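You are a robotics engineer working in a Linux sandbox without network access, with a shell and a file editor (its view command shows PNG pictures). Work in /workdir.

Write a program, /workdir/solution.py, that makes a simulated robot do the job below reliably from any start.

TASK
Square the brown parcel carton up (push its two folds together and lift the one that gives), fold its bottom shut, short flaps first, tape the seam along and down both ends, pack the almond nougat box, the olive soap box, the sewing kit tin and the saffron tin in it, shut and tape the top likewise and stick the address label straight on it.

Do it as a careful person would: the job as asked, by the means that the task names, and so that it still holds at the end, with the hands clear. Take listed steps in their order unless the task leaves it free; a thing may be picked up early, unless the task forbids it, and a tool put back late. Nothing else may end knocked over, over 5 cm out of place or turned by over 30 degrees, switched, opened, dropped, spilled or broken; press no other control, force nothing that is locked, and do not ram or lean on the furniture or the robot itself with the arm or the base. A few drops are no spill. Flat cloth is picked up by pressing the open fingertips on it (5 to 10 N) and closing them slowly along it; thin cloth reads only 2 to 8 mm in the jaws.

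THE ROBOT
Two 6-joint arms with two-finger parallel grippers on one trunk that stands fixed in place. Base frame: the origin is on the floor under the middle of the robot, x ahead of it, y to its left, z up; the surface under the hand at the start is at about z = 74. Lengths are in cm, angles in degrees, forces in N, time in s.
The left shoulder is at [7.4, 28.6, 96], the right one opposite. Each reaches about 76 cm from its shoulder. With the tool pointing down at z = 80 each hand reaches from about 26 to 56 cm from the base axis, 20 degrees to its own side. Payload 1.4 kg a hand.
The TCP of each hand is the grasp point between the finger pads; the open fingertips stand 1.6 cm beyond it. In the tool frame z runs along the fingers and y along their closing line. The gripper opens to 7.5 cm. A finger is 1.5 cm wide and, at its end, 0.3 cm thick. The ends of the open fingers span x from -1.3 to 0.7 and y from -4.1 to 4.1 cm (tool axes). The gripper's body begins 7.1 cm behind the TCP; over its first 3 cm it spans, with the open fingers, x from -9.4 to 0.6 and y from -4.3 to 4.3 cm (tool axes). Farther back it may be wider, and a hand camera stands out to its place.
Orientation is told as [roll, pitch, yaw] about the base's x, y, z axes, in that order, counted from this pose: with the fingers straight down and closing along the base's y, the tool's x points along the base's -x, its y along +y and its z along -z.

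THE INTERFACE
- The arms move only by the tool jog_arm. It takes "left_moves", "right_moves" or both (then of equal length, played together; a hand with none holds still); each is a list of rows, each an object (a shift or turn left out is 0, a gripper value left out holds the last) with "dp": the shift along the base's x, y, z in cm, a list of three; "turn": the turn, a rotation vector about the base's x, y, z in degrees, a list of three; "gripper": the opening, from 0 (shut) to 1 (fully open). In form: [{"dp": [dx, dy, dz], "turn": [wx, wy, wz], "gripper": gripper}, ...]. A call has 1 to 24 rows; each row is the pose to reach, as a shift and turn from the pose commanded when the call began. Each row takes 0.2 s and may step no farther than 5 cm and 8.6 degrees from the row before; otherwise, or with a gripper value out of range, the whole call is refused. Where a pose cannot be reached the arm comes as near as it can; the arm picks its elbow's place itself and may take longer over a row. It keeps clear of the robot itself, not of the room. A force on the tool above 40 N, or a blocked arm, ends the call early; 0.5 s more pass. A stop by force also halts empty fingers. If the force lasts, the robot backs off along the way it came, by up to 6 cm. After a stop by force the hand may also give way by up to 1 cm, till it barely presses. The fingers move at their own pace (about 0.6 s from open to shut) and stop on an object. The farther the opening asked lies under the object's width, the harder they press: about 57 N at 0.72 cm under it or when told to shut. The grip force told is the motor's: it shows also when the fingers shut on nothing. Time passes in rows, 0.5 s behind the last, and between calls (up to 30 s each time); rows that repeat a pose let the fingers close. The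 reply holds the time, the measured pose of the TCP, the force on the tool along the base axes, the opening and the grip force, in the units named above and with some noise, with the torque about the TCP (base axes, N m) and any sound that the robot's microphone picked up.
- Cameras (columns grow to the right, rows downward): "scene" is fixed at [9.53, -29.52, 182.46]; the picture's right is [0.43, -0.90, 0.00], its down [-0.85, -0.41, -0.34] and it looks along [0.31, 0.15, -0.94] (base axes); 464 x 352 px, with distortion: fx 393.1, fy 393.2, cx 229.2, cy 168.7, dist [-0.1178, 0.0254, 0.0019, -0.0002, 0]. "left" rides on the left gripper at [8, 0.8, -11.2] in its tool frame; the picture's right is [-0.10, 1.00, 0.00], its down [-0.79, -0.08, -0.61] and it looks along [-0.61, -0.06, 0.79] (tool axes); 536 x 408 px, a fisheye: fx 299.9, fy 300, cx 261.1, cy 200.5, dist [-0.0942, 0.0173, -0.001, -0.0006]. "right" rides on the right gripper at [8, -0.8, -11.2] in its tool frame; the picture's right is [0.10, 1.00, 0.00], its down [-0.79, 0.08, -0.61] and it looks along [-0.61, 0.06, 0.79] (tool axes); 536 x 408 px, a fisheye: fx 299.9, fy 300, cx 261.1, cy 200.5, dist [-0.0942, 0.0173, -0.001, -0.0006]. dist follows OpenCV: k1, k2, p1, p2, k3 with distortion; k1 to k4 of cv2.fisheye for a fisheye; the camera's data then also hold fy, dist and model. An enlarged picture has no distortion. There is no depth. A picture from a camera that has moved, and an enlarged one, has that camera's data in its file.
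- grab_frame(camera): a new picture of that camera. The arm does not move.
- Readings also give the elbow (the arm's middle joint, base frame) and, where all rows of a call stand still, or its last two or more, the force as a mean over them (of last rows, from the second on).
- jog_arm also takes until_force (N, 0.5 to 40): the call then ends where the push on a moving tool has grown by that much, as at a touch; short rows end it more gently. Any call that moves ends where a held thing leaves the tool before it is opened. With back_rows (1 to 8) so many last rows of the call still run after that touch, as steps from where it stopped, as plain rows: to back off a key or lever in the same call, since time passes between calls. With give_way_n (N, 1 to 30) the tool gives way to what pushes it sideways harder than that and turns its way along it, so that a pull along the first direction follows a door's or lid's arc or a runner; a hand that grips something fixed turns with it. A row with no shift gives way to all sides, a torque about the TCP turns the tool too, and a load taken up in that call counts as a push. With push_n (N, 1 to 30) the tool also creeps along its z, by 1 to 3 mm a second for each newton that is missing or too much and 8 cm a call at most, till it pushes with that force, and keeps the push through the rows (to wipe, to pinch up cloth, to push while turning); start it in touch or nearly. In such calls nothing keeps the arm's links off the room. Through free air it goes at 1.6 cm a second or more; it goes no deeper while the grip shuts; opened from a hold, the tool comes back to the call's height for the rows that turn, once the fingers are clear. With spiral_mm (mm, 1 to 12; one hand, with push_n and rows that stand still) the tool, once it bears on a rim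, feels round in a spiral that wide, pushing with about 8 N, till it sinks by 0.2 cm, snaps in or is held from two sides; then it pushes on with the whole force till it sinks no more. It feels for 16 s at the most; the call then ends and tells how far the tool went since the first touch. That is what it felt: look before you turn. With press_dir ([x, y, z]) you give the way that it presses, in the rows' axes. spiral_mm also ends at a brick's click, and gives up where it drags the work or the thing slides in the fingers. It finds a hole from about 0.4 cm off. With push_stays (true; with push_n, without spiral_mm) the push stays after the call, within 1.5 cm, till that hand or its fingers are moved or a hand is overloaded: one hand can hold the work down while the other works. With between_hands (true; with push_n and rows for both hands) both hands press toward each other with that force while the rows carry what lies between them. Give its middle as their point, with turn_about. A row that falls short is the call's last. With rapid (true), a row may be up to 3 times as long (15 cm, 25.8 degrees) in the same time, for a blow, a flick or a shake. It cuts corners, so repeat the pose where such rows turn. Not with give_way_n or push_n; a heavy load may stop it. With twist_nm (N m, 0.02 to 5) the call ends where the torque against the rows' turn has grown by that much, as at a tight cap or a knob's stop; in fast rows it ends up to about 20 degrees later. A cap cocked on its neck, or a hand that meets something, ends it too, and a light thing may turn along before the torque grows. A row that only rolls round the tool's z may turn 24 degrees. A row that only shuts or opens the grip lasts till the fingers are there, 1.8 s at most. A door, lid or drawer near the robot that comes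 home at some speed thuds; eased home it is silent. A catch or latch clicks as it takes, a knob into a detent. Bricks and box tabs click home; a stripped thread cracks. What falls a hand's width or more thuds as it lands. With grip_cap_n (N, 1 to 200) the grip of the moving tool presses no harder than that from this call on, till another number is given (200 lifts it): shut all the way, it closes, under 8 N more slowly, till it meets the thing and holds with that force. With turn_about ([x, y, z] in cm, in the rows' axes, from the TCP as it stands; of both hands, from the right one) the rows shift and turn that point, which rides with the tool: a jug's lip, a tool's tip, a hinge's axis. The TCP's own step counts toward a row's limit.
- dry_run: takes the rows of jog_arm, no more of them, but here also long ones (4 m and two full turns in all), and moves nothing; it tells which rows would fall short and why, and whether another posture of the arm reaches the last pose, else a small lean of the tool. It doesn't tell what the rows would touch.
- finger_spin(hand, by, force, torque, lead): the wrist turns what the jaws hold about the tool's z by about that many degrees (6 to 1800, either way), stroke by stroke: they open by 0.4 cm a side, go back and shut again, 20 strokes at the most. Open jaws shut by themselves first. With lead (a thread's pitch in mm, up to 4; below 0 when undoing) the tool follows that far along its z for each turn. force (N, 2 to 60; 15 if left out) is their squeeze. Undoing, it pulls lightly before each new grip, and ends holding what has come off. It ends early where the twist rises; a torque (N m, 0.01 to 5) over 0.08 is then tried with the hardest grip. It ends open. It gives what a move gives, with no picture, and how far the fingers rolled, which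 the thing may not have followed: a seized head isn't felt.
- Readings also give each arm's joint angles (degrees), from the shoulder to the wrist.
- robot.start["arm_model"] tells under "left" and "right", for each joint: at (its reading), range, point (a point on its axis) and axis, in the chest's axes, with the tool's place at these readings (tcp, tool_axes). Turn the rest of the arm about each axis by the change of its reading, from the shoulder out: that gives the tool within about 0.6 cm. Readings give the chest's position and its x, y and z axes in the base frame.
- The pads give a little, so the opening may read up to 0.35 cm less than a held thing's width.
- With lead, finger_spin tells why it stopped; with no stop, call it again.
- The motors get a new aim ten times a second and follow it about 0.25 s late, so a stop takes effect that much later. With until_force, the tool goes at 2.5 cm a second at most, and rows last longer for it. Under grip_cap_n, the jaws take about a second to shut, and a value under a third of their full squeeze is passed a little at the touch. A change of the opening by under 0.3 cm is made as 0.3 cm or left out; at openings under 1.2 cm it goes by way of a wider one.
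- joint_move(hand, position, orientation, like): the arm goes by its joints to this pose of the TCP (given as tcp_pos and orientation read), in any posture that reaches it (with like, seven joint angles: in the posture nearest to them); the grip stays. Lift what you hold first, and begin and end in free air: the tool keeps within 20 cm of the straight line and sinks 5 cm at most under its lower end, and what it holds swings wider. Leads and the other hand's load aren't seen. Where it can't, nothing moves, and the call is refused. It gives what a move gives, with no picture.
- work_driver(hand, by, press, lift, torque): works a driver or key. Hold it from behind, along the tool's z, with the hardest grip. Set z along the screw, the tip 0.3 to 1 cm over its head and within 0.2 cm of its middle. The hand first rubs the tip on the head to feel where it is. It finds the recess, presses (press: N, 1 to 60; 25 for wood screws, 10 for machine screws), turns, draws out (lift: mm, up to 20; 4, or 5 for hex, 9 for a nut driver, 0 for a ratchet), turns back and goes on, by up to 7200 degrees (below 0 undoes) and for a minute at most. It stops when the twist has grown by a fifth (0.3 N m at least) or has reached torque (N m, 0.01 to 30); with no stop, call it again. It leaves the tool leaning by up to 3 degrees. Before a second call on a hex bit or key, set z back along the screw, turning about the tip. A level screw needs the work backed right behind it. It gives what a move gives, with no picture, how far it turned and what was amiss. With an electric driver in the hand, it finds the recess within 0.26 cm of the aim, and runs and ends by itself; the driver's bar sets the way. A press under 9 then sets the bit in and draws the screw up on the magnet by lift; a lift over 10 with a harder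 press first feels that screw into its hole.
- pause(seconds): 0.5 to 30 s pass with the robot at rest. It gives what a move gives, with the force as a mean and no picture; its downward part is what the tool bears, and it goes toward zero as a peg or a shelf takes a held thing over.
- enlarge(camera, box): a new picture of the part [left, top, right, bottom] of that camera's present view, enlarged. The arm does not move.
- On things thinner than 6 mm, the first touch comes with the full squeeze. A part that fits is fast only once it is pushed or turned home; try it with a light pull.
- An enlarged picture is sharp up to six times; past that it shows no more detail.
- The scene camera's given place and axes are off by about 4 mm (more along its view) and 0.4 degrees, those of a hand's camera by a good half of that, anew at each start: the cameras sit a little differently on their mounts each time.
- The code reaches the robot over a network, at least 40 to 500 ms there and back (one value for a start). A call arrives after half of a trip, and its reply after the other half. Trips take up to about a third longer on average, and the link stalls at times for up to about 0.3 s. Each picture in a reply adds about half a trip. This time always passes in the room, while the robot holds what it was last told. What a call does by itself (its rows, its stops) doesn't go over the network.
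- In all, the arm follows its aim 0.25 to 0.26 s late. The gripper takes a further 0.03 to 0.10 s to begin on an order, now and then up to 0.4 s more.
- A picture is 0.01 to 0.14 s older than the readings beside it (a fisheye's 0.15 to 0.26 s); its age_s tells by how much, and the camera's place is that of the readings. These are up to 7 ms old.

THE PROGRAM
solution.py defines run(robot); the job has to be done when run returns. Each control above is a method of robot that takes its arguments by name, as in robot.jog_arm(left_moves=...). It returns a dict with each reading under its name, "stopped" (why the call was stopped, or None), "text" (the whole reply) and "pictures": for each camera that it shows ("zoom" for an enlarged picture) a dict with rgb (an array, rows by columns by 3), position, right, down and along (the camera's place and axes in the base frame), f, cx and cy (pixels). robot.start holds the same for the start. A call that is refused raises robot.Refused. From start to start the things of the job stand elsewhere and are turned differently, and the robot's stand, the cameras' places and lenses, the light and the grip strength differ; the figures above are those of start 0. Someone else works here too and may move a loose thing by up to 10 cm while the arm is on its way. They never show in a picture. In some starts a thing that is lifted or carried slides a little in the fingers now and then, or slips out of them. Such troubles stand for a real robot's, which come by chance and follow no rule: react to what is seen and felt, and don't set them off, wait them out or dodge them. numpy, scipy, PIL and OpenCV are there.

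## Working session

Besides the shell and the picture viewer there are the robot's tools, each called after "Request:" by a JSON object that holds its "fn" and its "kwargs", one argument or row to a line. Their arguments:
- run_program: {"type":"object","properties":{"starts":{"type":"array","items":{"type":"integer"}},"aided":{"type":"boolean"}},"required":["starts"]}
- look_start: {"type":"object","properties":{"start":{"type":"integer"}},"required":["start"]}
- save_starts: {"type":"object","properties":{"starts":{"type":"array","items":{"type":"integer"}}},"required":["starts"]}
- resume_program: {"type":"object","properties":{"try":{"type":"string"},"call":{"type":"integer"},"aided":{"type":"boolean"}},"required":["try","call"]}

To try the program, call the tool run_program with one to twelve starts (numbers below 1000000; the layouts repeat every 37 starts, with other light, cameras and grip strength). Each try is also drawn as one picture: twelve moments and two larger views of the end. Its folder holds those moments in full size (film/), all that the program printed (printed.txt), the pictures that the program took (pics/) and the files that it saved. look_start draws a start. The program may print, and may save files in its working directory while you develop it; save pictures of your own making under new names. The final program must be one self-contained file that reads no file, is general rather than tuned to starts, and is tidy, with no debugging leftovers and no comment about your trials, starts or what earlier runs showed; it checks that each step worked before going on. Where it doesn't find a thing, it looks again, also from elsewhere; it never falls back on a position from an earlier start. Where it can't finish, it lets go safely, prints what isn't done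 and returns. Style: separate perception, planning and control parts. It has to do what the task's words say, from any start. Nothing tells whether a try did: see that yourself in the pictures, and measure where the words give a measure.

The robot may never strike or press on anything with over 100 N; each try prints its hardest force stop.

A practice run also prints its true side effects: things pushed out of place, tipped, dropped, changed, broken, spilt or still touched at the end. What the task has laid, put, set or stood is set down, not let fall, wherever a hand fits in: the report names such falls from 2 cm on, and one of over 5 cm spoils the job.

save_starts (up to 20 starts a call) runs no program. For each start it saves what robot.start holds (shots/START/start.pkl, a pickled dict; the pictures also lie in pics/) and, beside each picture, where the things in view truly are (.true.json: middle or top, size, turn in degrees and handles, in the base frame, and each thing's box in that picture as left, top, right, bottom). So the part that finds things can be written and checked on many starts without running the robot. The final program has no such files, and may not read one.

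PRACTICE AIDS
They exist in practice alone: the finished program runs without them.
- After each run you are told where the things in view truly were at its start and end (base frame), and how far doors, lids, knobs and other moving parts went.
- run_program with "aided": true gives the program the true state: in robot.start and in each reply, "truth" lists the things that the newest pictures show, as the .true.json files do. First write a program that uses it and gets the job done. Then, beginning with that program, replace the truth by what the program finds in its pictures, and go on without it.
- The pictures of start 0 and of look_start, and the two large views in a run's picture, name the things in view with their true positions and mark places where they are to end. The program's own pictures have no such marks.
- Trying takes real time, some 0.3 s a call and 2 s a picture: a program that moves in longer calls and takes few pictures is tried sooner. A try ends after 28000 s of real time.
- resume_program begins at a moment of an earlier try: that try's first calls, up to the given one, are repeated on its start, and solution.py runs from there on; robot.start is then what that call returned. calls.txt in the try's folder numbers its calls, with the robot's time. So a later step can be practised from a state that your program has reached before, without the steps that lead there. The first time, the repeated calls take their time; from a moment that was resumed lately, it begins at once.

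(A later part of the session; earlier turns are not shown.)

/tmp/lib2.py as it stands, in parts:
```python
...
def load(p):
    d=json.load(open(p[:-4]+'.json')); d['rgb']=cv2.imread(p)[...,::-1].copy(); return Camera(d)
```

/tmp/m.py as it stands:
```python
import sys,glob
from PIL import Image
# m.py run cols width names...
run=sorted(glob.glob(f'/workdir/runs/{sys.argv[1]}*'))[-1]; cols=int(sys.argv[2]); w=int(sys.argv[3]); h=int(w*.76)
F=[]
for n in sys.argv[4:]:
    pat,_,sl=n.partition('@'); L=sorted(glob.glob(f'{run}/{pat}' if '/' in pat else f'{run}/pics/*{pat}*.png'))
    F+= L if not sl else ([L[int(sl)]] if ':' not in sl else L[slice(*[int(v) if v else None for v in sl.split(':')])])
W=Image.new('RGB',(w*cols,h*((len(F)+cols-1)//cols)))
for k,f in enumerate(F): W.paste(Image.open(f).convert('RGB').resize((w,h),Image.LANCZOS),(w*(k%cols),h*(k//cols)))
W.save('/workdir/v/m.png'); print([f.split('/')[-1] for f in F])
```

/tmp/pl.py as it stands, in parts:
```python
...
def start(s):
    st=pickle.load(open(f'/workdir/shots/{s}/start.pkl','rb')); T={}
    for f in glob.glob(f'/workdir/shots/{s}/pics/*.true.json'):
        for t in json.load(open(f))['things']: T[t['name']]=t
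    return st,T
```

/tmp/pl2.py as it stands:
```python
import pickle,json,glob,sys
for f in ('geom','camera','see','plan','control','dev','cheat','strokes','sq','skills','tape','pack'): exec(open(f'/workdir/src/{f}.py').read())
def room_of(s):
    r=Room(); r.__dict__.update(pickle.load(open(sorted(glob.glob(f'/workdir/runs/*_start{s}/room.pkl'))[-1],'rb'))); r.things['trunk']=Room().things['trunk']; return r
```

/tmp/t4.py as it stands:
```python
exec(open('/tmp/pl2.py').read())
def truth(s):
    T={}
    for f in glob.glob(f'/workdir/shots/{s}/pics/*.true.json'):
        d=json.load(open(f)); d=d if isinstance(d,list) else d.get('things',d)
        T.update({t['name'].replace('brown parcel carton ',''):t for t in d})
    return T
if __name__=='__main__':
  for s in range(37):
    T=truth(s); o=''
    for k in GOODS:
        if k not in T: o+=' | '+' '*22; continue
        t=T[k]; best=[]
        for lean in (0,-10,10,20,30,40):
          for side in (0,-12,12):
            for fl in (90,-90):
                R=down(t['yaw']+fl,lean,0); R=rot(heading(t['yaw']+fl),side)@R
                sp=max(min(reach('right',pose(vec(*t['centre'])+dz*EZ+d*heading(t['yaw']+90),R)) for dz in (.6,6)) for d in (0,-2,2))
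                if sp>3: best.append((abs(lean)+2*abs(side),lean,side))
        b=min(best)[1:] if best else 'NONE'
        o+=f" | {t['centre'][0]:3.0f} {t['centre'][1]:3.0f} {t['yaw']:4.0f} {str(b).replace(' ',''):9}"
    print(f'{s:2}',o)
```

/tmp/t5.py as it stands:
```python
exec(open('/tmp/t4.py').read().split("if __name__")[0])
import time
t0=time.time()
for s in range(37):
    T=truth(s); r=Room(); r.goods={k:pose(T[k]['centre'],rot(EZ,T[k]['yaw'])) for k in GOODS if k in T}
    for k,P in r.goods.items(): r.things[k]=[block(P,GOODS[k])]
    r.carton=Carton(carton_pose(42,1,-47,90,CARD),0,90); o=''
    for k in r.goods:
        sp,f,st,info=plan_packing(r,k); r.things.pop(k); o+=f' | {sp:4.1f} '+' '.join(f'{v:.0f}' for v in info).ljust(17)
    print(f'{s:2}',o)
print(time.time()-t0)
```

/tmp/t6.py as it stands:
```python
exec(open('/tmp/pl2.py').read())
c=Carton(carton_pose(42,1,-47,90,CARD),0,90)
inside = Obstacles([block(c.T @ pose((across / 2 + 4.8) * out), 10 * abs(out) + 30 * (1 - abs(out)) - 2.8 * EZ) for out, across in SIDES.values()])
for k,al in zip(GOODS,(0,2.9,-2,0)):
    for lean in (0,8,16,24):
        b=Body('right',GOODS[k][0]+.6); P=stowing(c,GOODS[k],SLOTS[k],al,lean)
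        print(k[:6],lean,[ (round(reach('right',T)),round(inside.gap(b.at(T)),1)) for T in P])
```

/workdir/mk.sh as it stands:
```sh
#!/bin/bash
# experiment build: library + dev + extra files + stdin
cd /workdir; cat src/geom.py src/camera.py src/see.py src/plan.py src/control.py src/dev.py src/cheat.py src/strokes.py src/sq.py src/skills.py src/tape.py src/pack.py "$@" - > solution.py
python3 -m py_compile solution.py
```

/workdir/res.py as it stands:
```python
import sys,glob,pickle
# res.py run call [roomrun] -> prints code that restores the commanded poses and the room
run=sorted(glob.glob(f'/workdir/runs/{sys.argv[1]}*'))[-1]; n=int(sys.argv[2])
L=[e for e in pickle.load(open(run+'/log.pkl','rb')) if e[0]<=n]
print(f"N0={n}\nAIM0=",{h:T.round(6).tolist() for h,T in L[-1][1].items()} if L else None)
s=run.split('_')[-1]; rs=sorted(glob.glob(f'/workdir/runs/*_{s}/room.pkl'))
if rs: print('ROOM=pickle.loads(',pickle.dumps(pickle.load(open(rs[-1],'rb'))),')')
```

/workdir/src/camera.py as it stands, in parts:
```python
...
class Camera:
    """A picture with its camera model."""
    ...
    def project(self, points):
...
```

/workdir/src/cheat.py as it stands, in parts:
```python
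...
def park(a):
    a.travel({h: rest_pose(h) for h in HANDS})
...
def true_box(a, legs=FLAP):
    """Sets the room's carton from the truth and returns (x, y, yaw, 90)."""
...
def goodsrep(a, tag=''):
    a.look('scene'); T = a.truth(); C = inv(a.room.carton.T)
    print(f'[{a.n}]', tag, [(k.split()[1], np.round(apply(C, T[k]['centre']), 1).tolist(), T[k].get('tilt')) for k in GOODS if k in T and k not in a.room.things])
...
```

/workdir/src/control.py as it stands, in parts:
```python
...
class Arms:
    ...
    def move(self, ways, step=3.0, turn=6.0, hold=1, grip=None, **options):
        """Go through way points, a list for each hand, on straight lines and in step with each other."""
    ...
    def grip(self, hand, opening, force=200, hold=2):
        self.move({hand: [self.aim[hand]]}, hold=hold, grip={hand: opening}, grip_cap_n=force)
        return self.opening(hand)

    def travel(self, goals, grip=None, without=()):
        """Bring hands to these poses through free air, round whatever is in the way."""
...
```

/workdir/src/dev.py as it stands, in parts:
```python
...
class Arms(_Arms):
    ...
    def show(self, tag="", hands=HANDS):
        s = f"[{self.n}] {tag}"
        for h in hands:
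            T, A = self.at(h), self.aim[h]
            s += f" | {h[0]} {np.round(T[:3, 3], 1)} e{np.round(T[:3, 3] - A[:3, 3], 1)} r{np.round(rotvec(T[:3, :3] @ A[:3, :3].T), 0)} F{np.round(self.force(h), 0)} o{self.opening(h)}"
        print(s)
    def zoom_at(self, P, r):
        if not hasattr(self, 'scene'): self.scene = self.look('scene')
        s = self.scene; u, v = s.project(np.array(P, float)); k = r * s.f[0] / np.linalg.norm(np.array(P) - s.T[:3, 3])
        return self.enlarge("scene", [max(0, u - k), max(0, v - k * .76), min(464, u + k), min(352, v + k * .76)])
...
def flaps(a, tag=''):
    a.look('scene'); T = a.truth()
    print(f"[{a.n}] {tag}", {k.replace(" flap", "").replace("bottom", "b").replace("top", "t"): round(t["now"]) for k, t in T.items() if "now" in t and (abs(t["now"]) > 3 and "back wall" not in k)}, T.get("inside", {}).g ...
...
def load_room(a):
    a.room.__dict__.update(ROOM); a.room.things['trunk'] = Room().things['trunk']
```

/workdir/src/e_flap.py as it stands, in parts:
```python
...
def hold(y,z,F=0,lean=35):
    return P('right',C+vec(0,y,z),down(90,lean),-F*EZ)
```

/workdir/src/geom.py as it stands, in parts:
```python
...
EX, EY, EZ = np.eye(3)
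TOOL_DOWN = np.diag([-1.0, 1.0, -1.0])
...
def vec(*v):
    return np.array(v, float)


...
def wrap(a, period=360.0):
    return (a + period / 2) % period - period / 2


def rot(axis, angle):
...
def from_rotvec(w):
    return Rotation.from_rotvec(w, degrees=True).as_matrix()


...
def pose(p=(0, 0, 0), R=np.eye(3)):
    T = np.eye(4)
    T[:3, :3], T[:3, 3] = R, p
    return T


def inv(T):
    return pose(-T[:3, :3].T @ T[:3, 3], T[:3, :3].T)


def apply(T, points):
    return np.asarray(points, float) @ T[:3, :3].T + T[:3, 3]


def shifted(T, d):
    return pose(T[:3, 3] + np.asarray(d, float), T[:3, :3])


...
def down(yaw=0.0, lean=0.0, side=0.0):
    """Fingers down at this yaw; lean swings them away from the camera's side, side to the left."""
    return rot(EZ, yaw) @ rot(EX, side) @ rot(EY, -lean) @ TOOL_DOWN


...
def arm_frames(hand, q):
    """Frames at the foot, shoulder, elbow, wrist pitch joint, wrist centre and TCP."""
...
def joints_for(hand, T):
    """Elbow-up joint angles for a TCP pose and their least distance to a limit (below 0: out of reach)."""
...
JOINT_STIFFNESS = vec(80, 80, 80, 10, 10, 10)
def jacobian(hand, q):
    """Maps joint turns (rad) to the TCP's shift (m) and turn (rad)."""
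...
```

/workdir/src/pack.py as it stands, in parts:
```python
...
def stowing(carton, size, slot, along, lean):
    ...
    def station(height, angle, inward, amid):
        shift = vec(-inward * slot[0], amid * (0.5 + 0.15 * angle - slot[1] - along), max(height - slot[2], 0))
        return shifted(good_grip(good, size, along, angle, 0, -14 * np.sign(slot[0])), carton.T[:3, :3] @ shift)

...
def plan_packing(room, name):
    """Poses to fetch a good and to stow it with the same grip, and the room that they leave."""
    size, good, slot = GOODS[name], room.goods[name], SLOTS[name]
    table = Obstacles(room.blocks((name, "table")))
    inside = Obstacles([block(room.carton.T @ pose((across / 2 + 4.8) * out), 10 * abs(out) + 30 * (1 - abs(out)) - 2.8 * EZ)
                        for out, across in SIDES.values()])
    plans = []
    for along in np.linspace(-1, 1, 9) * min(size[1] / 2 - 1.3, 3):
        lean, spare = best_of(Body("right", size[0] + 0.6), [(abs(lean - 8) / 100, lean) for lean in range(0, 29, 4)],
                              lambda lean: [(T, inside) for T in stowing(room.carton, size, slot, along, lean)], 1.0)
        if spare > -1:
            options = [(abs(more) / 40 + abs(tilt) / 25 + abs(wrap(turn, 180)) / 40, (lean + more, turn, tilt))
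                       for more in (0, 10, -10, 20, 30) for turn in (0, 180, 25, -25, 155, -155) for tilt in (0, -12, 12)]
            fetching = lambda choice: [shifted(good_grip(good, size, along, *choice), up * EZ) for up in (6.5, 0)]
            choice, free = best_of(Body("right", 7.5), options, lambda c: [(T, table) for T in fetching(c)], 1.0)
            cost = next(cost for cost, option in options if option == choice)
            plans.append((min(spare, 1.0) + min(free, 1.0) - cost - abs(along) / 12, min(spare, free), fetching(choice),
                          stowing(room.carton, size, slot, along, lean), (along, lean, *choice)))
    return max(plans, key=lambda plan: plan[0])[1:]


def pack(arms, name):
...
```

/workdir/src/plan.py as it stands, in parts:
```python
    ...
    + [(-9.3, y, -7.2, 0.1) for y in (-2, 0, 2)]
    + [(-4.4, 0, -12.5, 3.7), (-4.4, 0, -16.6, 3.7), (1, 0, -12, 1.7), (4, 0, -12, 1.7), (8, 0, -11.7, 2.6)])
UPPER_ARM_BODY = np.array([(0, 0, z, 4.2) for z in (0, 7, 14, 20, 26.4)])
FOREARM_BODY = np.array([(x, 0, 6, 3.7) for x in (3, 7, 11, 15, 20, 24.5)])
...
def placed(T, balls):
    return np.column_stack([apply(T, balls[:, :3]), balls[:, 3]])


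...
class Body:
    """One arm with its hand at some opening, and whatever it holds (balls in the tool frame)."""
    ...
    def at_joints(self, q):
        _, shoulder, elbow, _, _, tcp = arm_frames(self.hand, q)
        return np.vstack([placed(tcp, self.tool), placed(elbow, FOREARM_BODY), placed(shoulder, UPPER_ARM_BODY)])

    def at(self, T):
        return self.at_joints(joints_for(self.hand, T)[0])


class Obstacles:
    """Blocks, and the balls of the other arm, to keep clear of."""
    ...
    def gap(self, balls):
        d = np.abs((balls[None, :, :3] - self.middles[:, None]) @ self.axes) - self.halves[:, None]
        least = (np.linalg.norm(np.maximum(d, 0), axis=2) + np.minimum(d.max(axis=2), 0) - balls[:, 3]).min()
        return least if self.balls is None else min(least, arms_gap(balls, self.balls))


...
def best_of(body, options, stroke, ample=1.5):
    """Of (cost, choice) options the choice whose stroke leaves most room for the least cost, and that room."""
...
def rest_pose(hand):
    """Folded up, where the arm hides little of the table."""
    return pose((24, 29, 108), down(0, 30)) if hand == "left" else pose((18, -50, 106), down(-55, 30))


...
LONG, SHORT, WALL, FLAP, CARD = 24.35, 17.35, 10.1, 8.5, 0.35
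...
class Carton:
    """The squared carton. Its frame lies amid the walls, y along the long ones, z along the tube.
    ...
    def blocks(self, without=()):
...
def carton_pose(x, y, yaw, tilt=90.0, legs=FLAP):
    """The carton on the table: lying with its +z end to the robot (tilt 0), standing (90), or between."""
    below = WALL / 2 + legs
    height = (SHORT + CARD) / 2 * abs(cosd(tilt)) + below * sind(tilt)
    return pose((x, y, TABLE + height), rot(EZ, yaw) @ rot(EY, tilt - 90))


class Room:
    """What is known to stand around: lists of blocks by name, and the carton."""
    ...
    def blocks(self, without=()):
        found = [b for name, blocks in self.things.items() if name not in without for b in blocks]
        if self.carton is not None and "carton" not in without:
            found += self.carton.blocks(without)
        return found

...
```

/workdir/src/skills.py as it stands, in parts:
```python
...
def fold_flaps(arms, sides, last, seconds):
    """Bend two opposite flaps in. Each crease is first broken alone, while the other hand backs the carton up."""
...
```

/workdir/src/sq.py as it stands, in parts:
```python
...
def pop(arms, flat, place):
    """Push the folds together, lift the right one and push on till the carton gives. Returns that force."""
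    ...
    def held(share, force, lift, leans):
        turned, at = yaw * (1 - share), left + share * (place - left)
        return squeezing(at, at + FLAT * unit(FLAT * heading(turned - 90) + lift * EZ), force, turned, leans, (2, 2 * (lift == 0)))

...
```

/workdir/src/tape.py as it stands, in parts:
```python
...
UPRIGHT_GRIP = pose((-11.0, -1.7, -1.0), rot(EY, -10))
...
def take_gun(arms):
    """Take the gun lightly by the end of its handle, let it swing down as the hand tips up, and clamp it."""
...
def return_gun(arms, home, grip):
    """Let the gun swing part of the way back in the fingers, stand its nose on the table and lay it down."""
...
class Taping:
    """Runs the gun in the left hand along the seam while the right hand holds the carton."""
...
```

```bash
cd /workdir; cat > /tmp/t7.py <<'E'
exec(open('/tmp/pl2.py').read())
c=Carton(carton_pose(42.2,1,-45.8,90,CARD),0,90); C=inv(c.T)
def wrench(B,e,r):
    A=pose(B[:3,3]+e,from_rotvec(r)@B[:3,:3]); qa,qb=joints_for('right',A)[0],joints_for('right',B)[0]
    w=np.linalg.solve(jacobian('right',qa).T,np.radians(qa-qb)*JOINT_STIFFNESS); F,M=C[:3,:3]@w[:3],C[:3,:3]@w[3:]*100
    print('q',qb.round(0),'dq',(qa-qb).round(1),'F',F.round(1),'M',M.round(0),'line',(np.cross(F,M)/(F@F)).round(1))
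for run,n,e,r in (('114',207,(.9,1.4,.8),(3,-3,0)),('112',209,(.8,1.3,1.3),(3,-3,0)),('111',207,(1.1,1.6,1.8),(4,-3,0)),('109',207,(1.7,2.2,2.2),(5,-5,0))):
    L=dict(pickle.load(open(f'/workdir/runs/{run}_start7/log.pkl','rb'))); wrench(L[n]['right'],vec(*e),vec(*r))
E
python3 /tmp/t7.py; python3 /tmp/m.py 114 3 420 'film/*.png@0:3'
```

```text
q [ 41.  69.  44.  66. 104.  -3.] dq [ 0.4 -1.3  0.1 -3.  -0.3  0.4] F [ -1.3 -19.2   0.1] M [509. -28. 121.] line [-6.2  0.6 26.5]
q [ 41.  67.  51.  57. 104.  -4.] dq [ 0.4 -2.2  1.  -2.9 -0.2  0.5] F [ -1.5 -37.    0.9] M [936. -43. 222.] line [-6.   0.8 25.3]
q [ 41.  70.  45.  64. 104.  -3.] dq [ 0.2 -2.1 -0.7 -2.  -1.   0.3] F [-0.6 -9.9  4. ] M [282.  15.  61.] line [-5.8 10.2 24.2]
q [ 41.  69.  49.  67. 104.  -2.] dq [ 0.5 -2.7 -1.1 -3.1 -0.5  0.5] F [-1.3 -9.1  5.5] M [290.   2.  62.] line [-5.  14.6 23. ]
['00_456s.png', '01_456s.png', '02_481s.png']
```

```bash
cd /workdir; cat > /tmp/t8.py <<'E'
exec(open('/tmp/pl2.py').read())
from PIL import Image, ImageDraw
tiles=[]
for s in (0,22,9,10,15,35):
    st=pickle.load(open(f'/workdir/shots/{s}/start.pkl','rb')); cam=Camera(st['pictures']['scene'])
    R=Rotation.from_euler("xyz", st["left_orientation"], degrees=True).as_matrix(); T=pose(st['left_tcp_pos'],R@TOOL_DOWN)
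    q=joints_for('left',T)[0]; F=arm_frames('left',q); u,v=cam.project(F[4][:3,3]); k=5; h=48
    im=Image.fromarray((255*(cam.rgb/255)**.6).astype('uint8')).crop((int(u)-h,int(v)-h,int(u)+h,int(v)+h)).resize((2*h*k,2*h*k),Image.BICUBIC); d=ImageDraw.Draw(im)
    P=lambda p:tuple((cam.project(p)-(int(u)-h,int(v)-h)+.5)*k)
    for z in (0,4,8,12):
        x,y=P(apply(F[3],(7.4,0,z))); d.ellipse((x-3,y-3,x+3,y+3),fill='yellow')
    for p in (F[3][:3,3],T[:3,3]):
        x,y=P(p); d.ellipse((x-3,y-3,x+3,y+3),fill='red')
    tiles.append(im)
W=Image.new('RGB',(480*3,960))
for i,t in enumerate(tiles): W.paste(t,(480*(i%3),480*(i//3)))
W.save('/workdir/v/m.png')
E
python3 /tmp/t8.py
```

```text
(no output)
```

View /workdir/v/m.png

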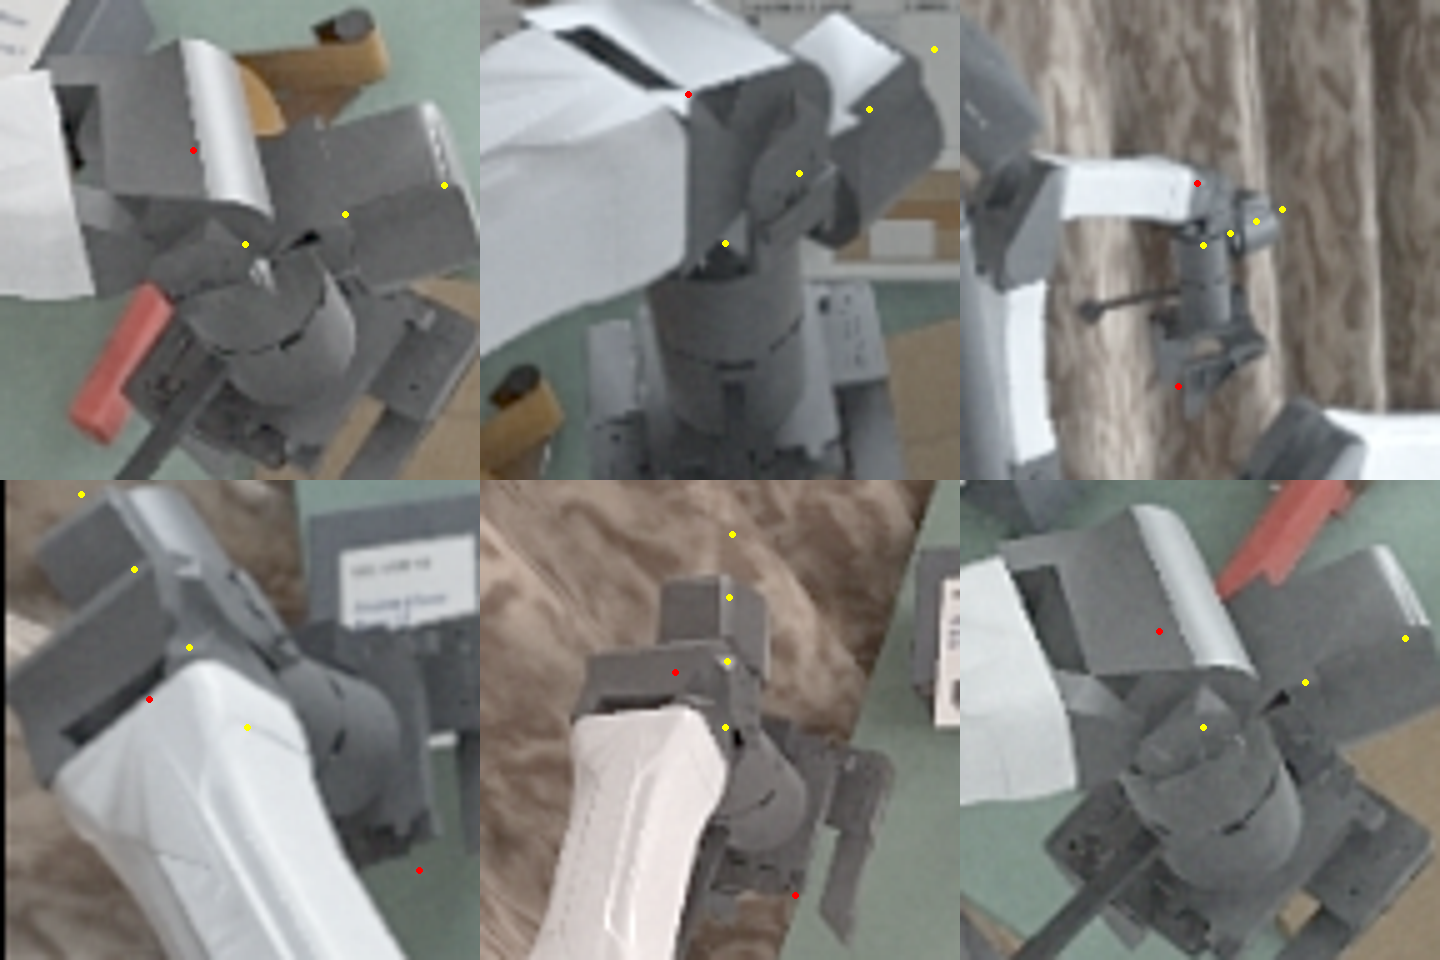

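```bash
cd /workdir
python3 - <<'E'
p='/workdir/src/plan.py'; s=open(p).read()
s=s.replace("(4, 0, -12, 1.7), (8, 0, -11.7, 2.6)])","(4, 0, -12, 1.5), (8, 0, -11.7, 2.0)])")
s=s.replace("UPPER_ARM_BODY =","WRIST_BODY = np.array([(7.4, 0, 6.5, 3.0), (0, 0, 0, 3.7)] + [(9.8, y, z, 0.5) for y in (-2.4, 2.4) for z in (6.5, 9)])\nUPPER_ARM_BODY =")
s=s.replace('''        _, shoulder, elbow, _, _, tcp = arm_frames(self.hand, q)
        return np.vstack([placed(tcp, self.tool), placed(elbow, FOREARM_BODY), placed(shoulder, UPPER_ARM_BODY)])''','''        _, shoulder, elbow, pitch, _, tcp = arm_frames(self.hand, q)
        return np.vstack([placed(tcp, self.tool), placed(pitch, WRIST_BODY), placed(elbow, FOREARM_BODY),
                          placed(shoulder, UPPER_ARM_BODY)])''')
open(p,'w').write(s)
p='/workdir/src/pack.py'; s=open(p).read()
s=s.replace("amid * (0.5 + 0.15 * angle - slot[1] - along)","amid * (0.17 * angle - 0.7 - slot[1] - along)")
open(p,'w').write(s)
s=open('/tmp/t6.py').read().replace("(0,8,16,24)","(8,12,16,20,28)").replace("(0,2.9,-2,0)","(1,4,-1,1)").replace("round(inside.gap(b.at(T)),1)","round(float(inside.gap(b.at(T))),1)")
s=s.replace("10 * abs(out) + 30 * (1 - abs(out)) - 2.8 * EZ)","10 * abs(out) + 30 * (1 - abs(out)) - 2.2 * EZ)")
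open('/tmp/t6.py','w').write(s)
E
python3 /tmp/t6.py
```

```text
almond 8 [(22, 5.6), (12, 3.2), (17, 1.1), (15, 0.6), (19, -0.7)]
almond 12 [(22, 5.6), (12, 3.2), (23, 1.1), (25, 0.6), (30, 0.1)]
almond 16 [(22, 5.6), (18, 3.1), (30, 1.1), (36, 0.6), (40, 0.6)]
almond 20 [(22, 5.6), (24, 3.1), (36, 1.2), (46, -0.0), (50, -0.0)]
almond 28 [(22, 5.6), (37, 2.5), (49, 1.5), (67, -1.1), (71, -1.1)]
olive  8 [(27, 5.6), (14, 3.1), (19, 1.1), (21, 0.6), (25, -0.5)]
olive  12 [(27, 5.6), (14, 3.1), (25, 1.1), (31, 0.4), (35, 0.4)]
olive  16 [(27, 5.6), (20, 3.0), (31, 1.1), (41, -0.2), (46, -0.2)]
olive  20 [(27, 5.6), (26, 3.0), (37, 1.2), (51, -0.8), (56, -0.8)]
olive  28 [(27, 5.6), (39, 2.5), (50, 1.5), (69, -1.9), (74, -1.9)]
sewing 8 [(8, 5.5), (14, 3.0), (19, 1.1), (-9, -0.6), (-5, -1.2)]
sewing 12 [(8, 5.5), (14, 3.0), (25, 1.1), (1, -1.5), (5, -1.5)]
sewing 16 [(8, 5.5), (20, 3.0), (31, 1.1), (11, -0.9), (15, -0.9)]
sewing 20 [(8, 5.5), (26, 2.9), (37, 1.2), (22, -0.2), (25, -0.2)]
sewing 28 [(8, 5.5), (39, 2.5), (50, 1.5), (42, 0.3), (46, 0.3)]
saffro 8 [(22, 5.8), (12, 3.5), (17, 1.1), (14, 1.1), (17, 1.1)]
saffro 12 [(22, 5.8), (12, 3.5), (23, 1.1), (24, 1.1), (27, 1.1)]
saffro 16 [(22, 5.8), (18, 3.4), (29, 1.1), (34, 0.6), (37, 0.6)]
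saffro 20 [(22, 5.8), (24, 3.4), (36, 1.2), (45, -0.0), (48, -0.0)]
saffro 28 [(22, 5.8), (37, 2.5), (48, 1.5), (65, -1.1), (68, -1.1)]
```

```bash
cd /workdir; cat > src/pack.py <<'E'


# --------------------------------------------------------------------------------------
# Packing. A good's frame lies in its middle, y along its length
# --------------------------------------------------------------------------------------

NOUGAT, SOAP, SEWING, SAFFRON = "almond nougat box", "olive soap box", "sewing kit tin", "saffron tin"
GOODS = {NOUGAT: (5.0, 12.5, 2.6), SOAP: (5.4, 8.5, 3.4), SEWING: (5.6, 9.2, 2.4), SAFFRON: (4.6, 6.6, 2.4)}
# Where the hand lets go in the carton (across, along, above the floor, lean), and how far off its middle it may hold the good
SLOTS = {NOUGAT: (-4.0, 1.6, 0, 16), SOAP: (3.8, 1.4, 0, 16), SEWING: (3.8, 5.6, 0, 26), SAFFRON: (-3.7, 1.4, 2.6, 14)}
HOLDS = {NOUGAT: (1, 0, 2, -1, 3), SOAP: (2.5,), SEWING: (-1, -0.3, -1.7), SAFFRON: (1, 0.3, 1.7)}


def good_grip(good, size, along, lean, turn=0.0, tilt=0.0):
    """TCP pose at a good, off its middle by along; the hand may be turned against it and tilted sideways."""
    frame = good @ pose((0, 0, 2.0 - size[2] / 2), rot(EZ, 180 * (abs(turn) > 90))) @ pose((0, along, 0))
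    return frame @ pose(R=rot(EZ, wrap(turn, 180)) @ rot(EY, tilt) @ down(90, lean))


def inside(carton, across, along, height, lean):
    """TCP pose in the open carton, tilted away from the wall beside it."""
    return carton.T @ pose((across, along, height + 3.35 - WALL / 2), rot(EY, -14 * np.sign(across)) @ down(90, lean))


def stowing(carton, across, along, height, lean):
    """TCP poses above, on the way to and at a slot. The hand enters amid the flaps."""
    amid = 0.17 * lean - 0.9
    return [inside(carton, *station) for station in (
        (0.4 * across, 2, 20.5, 28), (0.4 * across, amid, 12, lean), (0.7 * across, amid, 6.5, lean),
        (across, along, 4 + height / 3, lean), (across, along, height, lean))]


def shoving(carton):
    """TCP poses that take the fingers over the soap box's end and push it on, to make room behind it."""
    across = SLOTS[SOAP][0]
    return [inside(carton, across, *station) for station in ((5, 3.5, 24), (5, 0.2, 24), (0.7, 0.2, 14), (2, 2, 16))]


def plan_fetching(room, name):
    """Poses above and at a good with a grip that suits its slot, and the room that they leave."""
    size, good, table = GOODS[name], room.goods[name], Obstacles(room.blocks((name, "table")))
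    options = [(rank / 8 + abs(more) / 40 + abs(tilt) / 25 + abs(wrap(turn, 180)) / 40, (along, SLOTS[name][3] + more, turn, tilt))
               for rank, along in enumerate(HOLDS[name]) for more in (0, 10, -10, -18, 20, 30)
               for turn in (0, 180, 25, -25, 155, -155) for tilt in (0, -12, 12)]

    def fetching(choice):
        return [shifted(good_grip(good, size, *choice), up * EZ) for up in (6.5, 0)]

    choice, spare = best_of(Body("right", 7.5), options, lambda choice: [(T, table) for T in fetching(choice)], 1.0)
    return fetching(choice), spare, choice


def pack(arms, name):
    room, size = arms.room, GOODS[name]
    fetch, spare, info = plan_fetching(room, name); print(name, round(spare, 1), np.round(info, 1))
    stow = stowing(room.carton, *SLOTS[name])
    arms.travel({"right": fetch[0], "left": rest_pose("left")}, grip={"right": min(size[0] + 2, 7.5)})
    arms.move({"right": [fetch[1]]}, step=1.5, hold=2)
    width = arms.grip("right", 0, 14, hold=5)
    room.things.pop(name)
    arms.held["right"] = placed(inv(fetch[1]) @ room.goods[name], np.array([(0, y, 0, size[0] / 2) for y in (1 - size[1] / 2, 0, size[1] / 2 - 1)]))
    arms.move({"right": [fetch[0]]}, step=1.5)
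    arms.travel({"right": stow[0]})
    arms.move({"right": stow[1:]}, step=1.5, hold=2); arms.show(f'in {width}', ['right'])
    arms.grip("right", width + 1.1)
    arms.held["right"] = None
    if name == SOAP:
        arms.move({"right": [stow[-2]]}, step=2, hold=0)
        arms.move({"right": shoving(room.carton)}, step=1.5, hold=0, grip={"right": 3.0})
    arms.move({"right": stow[-2::-1]}, step=2)
E
sed -i 's/sp,f,st,info=plan_packing(r,k)/f,sp,info=plan_fetching(r,k)/' /tmp/t5.py; python3 /tmp/t5.py 2>&1 | cut -c1-130 | awk '{m=9; for(i=1;i<=NF;i++) if($i=="|" && $(i+1)<m) m=$(i+1); if (m<0.8 || NR>37) print}'
./mk.sh /tmp/r.py <<'EOF'
def run(robot):
    a=Arms(robot,Room()); load_room(a); a.room.things.pop("almond nougat box")
    a.room.carton=Carton(carton_pose(42.2,1,-45.8,90,CARD),0,90)
    for name in list(GOODS)[1:]: pack(a,name)
    park(a); true_box(a,CARD); goodsrep(a)
    if a.truth()[SEWING].get('tilt',0)>10: return
    fold_flaps(a,dict(left='left',right='right'),140,20); true_box(a,CARD)
    if min(t['now'] for k,t in a.truth().items() if k in ('left top flap','right top flap'))<78: return
    fold_flaps(a,dict(left='near',right='far'),100,8); true_box(a,CARD)
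    if min(t['now'] for k,t in a.truth().items() if 'top flap' in k)<35: return
    home=a.room.gun; t=Taping(a,take_gun(a)); t.run(); a.zoom_at(a.room.carton.T[:3,3],20)
    return_gun(a,home,UPRIGHT_GRIP); park(a); true_box(a,CARD); a.zoom_at(a.room.carton.T[:3,3],20)
EOF
```

```text
31  |  1.4 1 16 180 0        |  0.5 2 16 0 0          |  6.3 -1 26 0 0         |  2.8 1 44 0 0         
0.49863553047180176
```

Request:
{"fn": "resume_program", "kwargs": {
  "try": "108_start7",
  "call": 201,
  "aided": true
}}

```text
start 7: the program ran to its end; ended at 632 s after 58 calls; force stops 0; side effects: none; picture: runs/115_start7/film.png
truly, at the start (base frame, cm): brown parcel carton middle [46.0, 4.5, 74.2], turned -90.0 degrees; almond nougat box middle [60.4, -43.7, 75.3], turned -1.0 degrees; brown parcel carton inside top [41.5, 4.5, 82.8], turned -90.0 degrees; olive soap box middle [39.0, -31.2, 75.7], turned -88.0 degrees; sewing kit tin middle [51.2, -30.5, 75.2], turned -71.0 degrees; saffron tin middle [36.4, -46.7, 75.2], turned -98.0 degrees; address label middle [50.5, 42.5, 81.5], turned -90.0 degrees; drawer front panel middle [38.3, -70.0, 77.6], turned -90.0 degrees; softener insert middle [42.5, -53.6, 75.9], turned -87.0 degrees; label feeder middle [53.1, 42.5, 77.7], turned -90.0 degrees; liquid detergent gate middle [55.0, -54.0, 76.8], turned -85.0 degrees; red tape gun middle [49.4, 26.5, 76.9], turned 0.0 degrees; soap drawer body middle [54.6, -70.0, 76.4], turned -90.0 degrees; bleach insert middle [41.5, -85.9, 75.9], turned -94.0 degrees; brown parcel carton left bottom flap middle [37.0, 8.0, 74.9], turned to 0.0 degrees (shut 90.0, open 0.0); brown parcel carton left wall middle [46.0, 8.0, 74.9], turned to 2.0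 degrees (shut 90.0, open 0.0)
truly, at the end (base frame, cm): brown parcel carton middle [48.1, -5.3, 79.2], turned -137.0 degrees; almond nougat box middle [39.8, 4.1, 76.0], turned -49.0 degrees; brown parcel carton inside top [42.2, 1.1, 74.8], turned -137.0 degrees; olive soap box middle [42.8, -4.3, 76.4], turned -43.0 degrees; sewing kit tin middle [50.1, 2.6, 75.9], turned -48.0 degrees; saffron tin middle [40.0, 4.3, 78.5], turned -51.0 degrees; address label middle [50.5, 42.5, 81.5], turned -90.0 degrees; brown parcel carton back top flap middle [37.2, 6.8, 88.5], turned to 14.8 degrees (shut 90.0, open 0.0); brown parcel carton front top flap middle [47.7, -4.8, 88.6], turned to 8.4 degrees (shut 90.0, open 0.0); brown parcel carton back wall middle [36.5, 7.6, 79.2], turned to 89.2 degrees (shut 90.0, open 0.0); brown parcel carton right top flap middle [36.5, -4.3, 84.7], turned to 79.7 degrees (shut 90.0, open 0.0); brown parcel carton left top flap middle [48.0, 6.6, 84.2], turned to 85.8 degrees (shut 90.0, open 0.0); brown parcel carton back bottom flap middle [39.4, 4.5, 74.2], turned to 90.0 degrees (shut 90.0, open 0.0); brown parcel carton right wall middle [33.4, -7.1, 79.2], turned to 90.8 degrees (shut 90.0, open 0.0); brown parcel carton front bottom flap middle [45.2, -2.1, 74.2], turned to 90.0 degrees (shut 90.0, open 0.0); brown parcel carton right bottom flap middle [36.6, -4.2, 74.5], turned to 89.7 degrees (shut 90.0, open 0.0)
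truly, parts that move: brown parcel carton left bottom flap turns from 90 (shut) to 0 (open) degrees: 0 at the start, 0 to 89.9 on the way, 89.7 at the end; brown parcel carton left wall turns from 90 (shut) to 0 (open) degrees: 2 at the start, 2 to 90.8 on the way, 90.8 at the end; brown parcel carton back top flap turns from 90 (shut) to 0 (open) degrees: 1.1 at the start, 1.1 to 29.8 on the way, 14.8 at the end; brown parcel carton back wall turns from 90 (shut) to 0 (open) degrees: 89.2 at the start, 89.1 to 91.2 on the way, 89.2 at the end; brown parcel carton left top flap turns from 90 (shut) to 0 (open) degrees: 1.2 at the start, 1.2 to 141.3 on the way, 85.8 at the end; brown parcel carton right top flap turns from 90 (shut) to 0 (open) degrees: -0 at the start, -0 to 131.4 on the way, 79.7 at the end; brown parcel carton right wall turns from 90 (shut) to 0 (open) degrees: 90.8 at the start, 88.8 to 90.9 on the way, 90.8 at the end; brown parcel carton front top flap turns from 90 (shut) to 0 (open) degrees: 1.4 at the start, 1.4 to 22.1 on the way, 8.4 at the end
olive soap box 3.6 [ 2.5 16.   0.   0. ]
[207] in 5.42 | r [45.5 -0.6 77.5] e[-0.4  0.1 -0.2] r[-0.  0. -0.] F[ 0.  0. -0.] o5.42
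sewing kit tin 6.8 [-1 26  0  0]
[217] in 5.59 | r [48.8  2.2 77.7] e[-0.   0.1 -0. ] r[-0.  0. -0.] F[ 1.  0. -1.] o5.59
saffron tin 2.4 [ 1 14  0  0]
[225] in 4.58 | r [40.8  4.6 80.6] e[0.2 0.  0.3] r[ 0.  0. -0.] F[ 0.  1. -0.] o4.58
true box 42.3 1.0 -45.4
[231]  [('nougat', [-3.9, 0.1, -3.4], 0), ('soap', [4.3, -3.5, -3.0], 4), ('kit', [4.1, 6.6, -3.5], 0), ('tin', [-3.9, 0.4, -0.9], 0)]
styles {'left': (20, 25, 35, 35), 'right': (0, 0, 45, 35)} 0.2
[235] broken  lt 5@[-0.1 12.1] rt 60@[  0.1 -12.3] lw 91 rw 91 ft 1@[ 8.6 -0.2] bt 1@[-8.7  0. ] | tips [-0.5 11.9  3.1] [ 0.1 -6.6  3.3] F [ 0.  1. -1.] [-1. -3. -0.]
[238] broken  rt 35@[  0.  -12.5] lt 62@[-0.1 11.9] rw 91 bt 1@[-8.7 -0.1] ft 1@[ 8.6 -0.3] | tips [-0.3  6.2  2.8] [ -0.1 -10.4   2.9] F [3. 6. 3.] [-0.  0.  0.]
[242] last  rt 131@[  0.  -12.5] lt 141@[-0.1 11.9] rw 91 ft 1@[ 8.6 -0.3] bt 1@[-8.7 -0.1] | tips [-0.7  6.6 -5.3] [ 0.1 -7.2 -4.1] F [ 0. -5.  4.] [1. 4. 4.]
[245] let go  lt 86@[-0.1 11.9] rt 80@[  0.  -12.5] bt 1@[-8.7 -0.1] ft 1@[ 8.6 -0.3] rw 91 | tips [0.1 5.  6.2] [-0.2 -5.6  6.8] F [-0. -1. -1.] [ 0.  1. -2.]
true box 42.1 0.9 -45.8
styles {'left': (0, 0, 45, 35), 'right': (-80, -25, 35, 35)} 2.0
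[249] broken  ft 22@[7.6 0.1] bt 6@[-9.8  0.4] lt 86@[-0.7 12.4] rt 81@[ -1.6 -11.9] rw 89 | tips [-9.7 -0.4  3. ] [5.9 1.2 3.8] F [-3.  1.  0.] [10.  0.  7.]
[252] broken  ft 12@[ 9.3 -0.1] bt 19@[-8.1  0.7] rt 81@[  0.2 -11.9] lt 86@[ 1.  12.5] rw 90 | tips [-7.6 -0.3  1.5] [8.6 0.7 3.2] F [-14.   1.   9.] [ 6. -2.  2.]
[255] last  bt 27@[-7.9  0.9] ft 12@[9.4 0.1] lt 86@[ 1.  12.7] rt 82@[  0.4 -11.7] rw 91 | tips [-8.  -0.1 -0.2] [ 9.2  1.5 -0.8] F [-15.  -1.  25.] [ 9. -1.  7.]
[258] let go  bt 15@[-8.7  0.7] ft 8@[8.6 0. ] rt 80@[ -0.3 -11.8] lt 86@[ 0.2 12.6] rw 91 | tips [-7.1 -0.4  8.7] [ 7.1  0.8 10.5] F [ 1. -0. -0.] [-6. -9. -3.]
true box 42.3 1.2 -47.4
```

```bash
cd /workdir
python3 res.py 115_start7 231 > /tmp/r.py; ./mk.sh /tmp/r.py <<'EOF'
def run(robot):
    a=Arms(robot,Room()); load_room(a)
    for k in GOODS: a.room.things.pop(k)
    a.room.carton=Carton(carton_pose(42.3,1,-45.4,90,CARD),0,90)
    fold_flaps(a,dict(left='left',right='right'),140,75); true_box(a,CARD)
    fold_flaps(a,dict(left='near',right='far'),100,8); true_box(a,CARD)
    if min(t['now'] for k,t in a.truth().items() if 'top flap' in k)<35: return
    home=a.room.gun; t=Taping(a,take_gun(a)); t.run(); a.zoom_at(a.room.carton.T[:3,3],20)
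    return_gun(a,home,UPRIGHT_GRIP); park(a); true_box(a,CARD); a.zoom_at(a.room.carton.T[:3,3],20)
EOF
```

```text
(no output)
```

Request:
{"fn": "resume_program", "kwargs": {
  "try": "115_start7",
  "call": 231,
  "aided": true
}}

```text
start 7: the program ran to its end; ended at 688 s after 30 calls; force stops 0; side effects: none; picture: runs/116_start7/film.png
truly, at the start (base frame, cm): brown parcel carton middle [46.0, 4.5, 74.2], turned -90.0 degrees; almond nougat box middle [60.4, -43.7, 75.3], turned -1.0 degrees; brown parcel carton inside top [41.5, 4.5, 82.8], turned -90.0 degrees; olive soap box middle [39.0, -31.2, 75.7], turned -88.0 degrees; sewing kit tin middle [51.2, -30.5, 75.2], turned -71.0 degrees; saffron tin middle [36.4, -46.7, 75.2], turned -98.0 degrees; address label middle [50.5, 42.5, 81.5], turned -90.0 degrees; drawer front panel middle [38.3, -70.0, 77.6], turned -90.0 degrees; softener insert middle [42.5, -53.6, 75.9], turned -87.0 degrees; label feeder middle [53.1, 42.5, 77.7], turned -90.0 degrees; liquid detergent gate middle [55.0, -54.0, 76.8], turned -85.0 degrees; red tape gun middle [49.4, 26.5, 76.9], turned 0.0 degrees; soap drawer body middle [54.6, -70.0, 76.4], turned -90.0 degrees; bleach insert middle [41.5, -85.9, 75.9], turned -94.0 degrees; brown parcel carton left bottom flap middle [37.0, 8.0, 74.9], turned to 0.0 degrees (shut 90.0, open 0.0); brown parcel carton left wall middle [46.0, 8.0, 74.9], turned to 2.0 degrees (shut 90.0, open 0.0)
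truly, at the end (base frame, cm): brown parcel carton middle [48.2, -5.3, 79.2], turned -137.0 degrees; almond nougat box middle [39.8, 4.0, 76.0], turned -48.0 degrees; brown parcel carton inside top [42.3, 1.0, 74.8], turned -137.0 degrees; olive soap box middle [42.7, -4.3, 76.4], turned -43.0 degrees; sewing kit tin middle [50.0, 2.7, 75.9], turned -47.0 degrees; saffron tin middle [40.0, 4.2, 78.5], turned -51.0 degrees; address label middle [50.5, 42.5, 81.5], turned -90.0 degrees; brown parcel carton back top flap middle [37.3, 6.8, 88.5], turned to 15.0 degrees (shut 90.0, open 0.0); brown parcel carton front top flap middle [47.8, -4.9, 88.6], turned to 8.2 degrees (shut 90.0, open 0.0); brown parcel carton back wall middle [36.6, 7.6, 79.2], turned to 89.1 degrees (shut 90.0, open 0.0); brown parcel carton right top flap middle [36.6, -4.3, 84.7], turned to 80.0 degrees (shut 90.0, open 0.0); brown parcel carton left top flap middle [48.1, 6.6, 84.2], turned to 85.9 degrees (shut 90.0, open 0.0); brown parcel carton back bottom flap middle [39.5, 4.4, 74.2], turned to 90.0 degrees (shut 90.0, open 0.0); brown parcel carton right wall middle [33.5, -7.2, 79.2], turned to 90.9 degrees (shut 90.0, open 0.0); brown parcel carton front bottom flap middle [45.2, -2.2, 74.2], turned to 90.0 degrees (shut 90.0, open 0.0); brown parcel carton right bottom flap middle [36.7, -4.3, 74.5], turned to 89.7 degrees (shut 90.0, open 0.0)
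truly, parts that move: brown parcel carton left bottom flap turns from 90 (shut) to 0 (open) degrees: 0 at the start, 0 to 89.9 on the way, 89.7 at the end; brown parcel carton left wall turns from 90 (shut) to 0 (open) degrees: 2 at the start, 2 to 90.8 on the way, 90.8 at the end; brown parcel carton back top flap turns from 90 (shut) to 0 (open) degrees: 1.1 at the start, 1 to 30.4 on the way, 15 at the end; brown parcel carton back wall turns from 90 (shut) to 0 (open) degrees: 89.2 at the start, 89 to 91.2 on the way, 89.1 at the end; brown parcel carton left top flap turns from 90 (shut) to 0 (open) degrees: 1.2 at the start, 1.2 to 141.3 on the way, 85.9 at the end; brown parcel carton right top flap turns from 90 (shut) to 0 (open) degrees: -0 at the start, -0 to 131.4 on the way, 80 at the end; brown parcel carton right wall turns from 90 (shut) to 0 (open) degrees: 90.8 at the start, 88.8 to 91 on the way, 90.9 at the end; brown parcel carton front top flap turns from 90 (shut) to 0 (open) degrees: 1.4 at the start, 1.4 to 22 on the way, 8.2 at the end
styles {'left': (20, 25, 35, 35), 'right': (0, 0, 45, 35)} 0.2
[235] broken  lt 5@[-0.1 12. ] rt 59@[  0.1 -12.3] lw 91 rw 91 ft 1@[ 8.6 -0.2] bt 1@[-8.7  0. ] | tips [-0.4 11.8  3.1] [ 0.  -6.5  3.3] F [2. 3. 2.] [-0. -5.  3.]
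[238] broken  rt 36@[  0.1 -12.4] lt 62@[-0.1 11.9] rw 91 bt 1@[-8.7 -0.1] ft 1@[ 8.6 -0.4] | tips [-0.2  6.2  2.8] [ -0.1 -10.4   2.9] F [1. 5. 3.] [ 0. -1.  1.]
[242] last  rt 131@[  0.1 -12.4] lt 141@[-0.1 11.9] rw 91 ft 1@[ 8.6 -0.4] bt 1@[-8.7 -0.1] | tips [-0.6  6.4 -5.5] [ 0.1 -7.2 -4. ] F [ 2. -5.  4.] [1. 2. 6.]
[247] let go  lt 86@[-0.1 11.9] rt 80@[  0.1 -12.4] bt 1@[-8.7 -0.1] ft 1@[ 8.6 -0.4] rw 91 | tips [0.1 5.  6.2] [-0.1 -5.6  6.8] F [-2. -1. -0.] [ 0. -0. -4.]
true box 42.1 0.9 -45.5
styles {'left': (0, 0, 45, 35), 'right': (-80, -25, 35, 35)} 2.0
[251] broken  ft 22@[7.5 0.9] bt 6@[-9.8 -0.2] rt 81@[ -0.6 -11.8] lt 86@[-1.6 12.6] rw 89 | tips [-9.7 -0.6  3. ] [6.  1.6 3.7] F [-3.  0.  1.] [12.  6.  5.]
[254] broken  ft 12@[9.3 0.3] bt 18@[-8.   0.6] rt 80@[  0.5 -11.7] lt 86@[ 0.7 12.6] rw 90 | tips [-7.5 -0.4  1.7] [8.6 0.8 3.4] F [-13.   1.  11.] [8. 1. 3.]
[257] last  ft 11@[9.5 0.6] bt 28@[-8.   0.9] rt 82@[  0.7 -11.5] lt 86@[ 0.7 12.9] rw 91 | tips [-8.  -0.3 -0.2] [9.1 1.9 0.3] F [-16.  -0.  25.] [ 5. -5. 11.]
[260] let go  bt 15@[-8.6  0.8] ft 8@[8.7 0.1] rt 80@[ -0.3 -11.8] lt 86@[ 0.4 12.6] rw 91 | tips [-7.2 -0.4  8.7] [ 6.9  0.8 10.5] F [0. 0. 0.] [-2. -3. -3.]
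true box 42.4 1.1 -47.4
```

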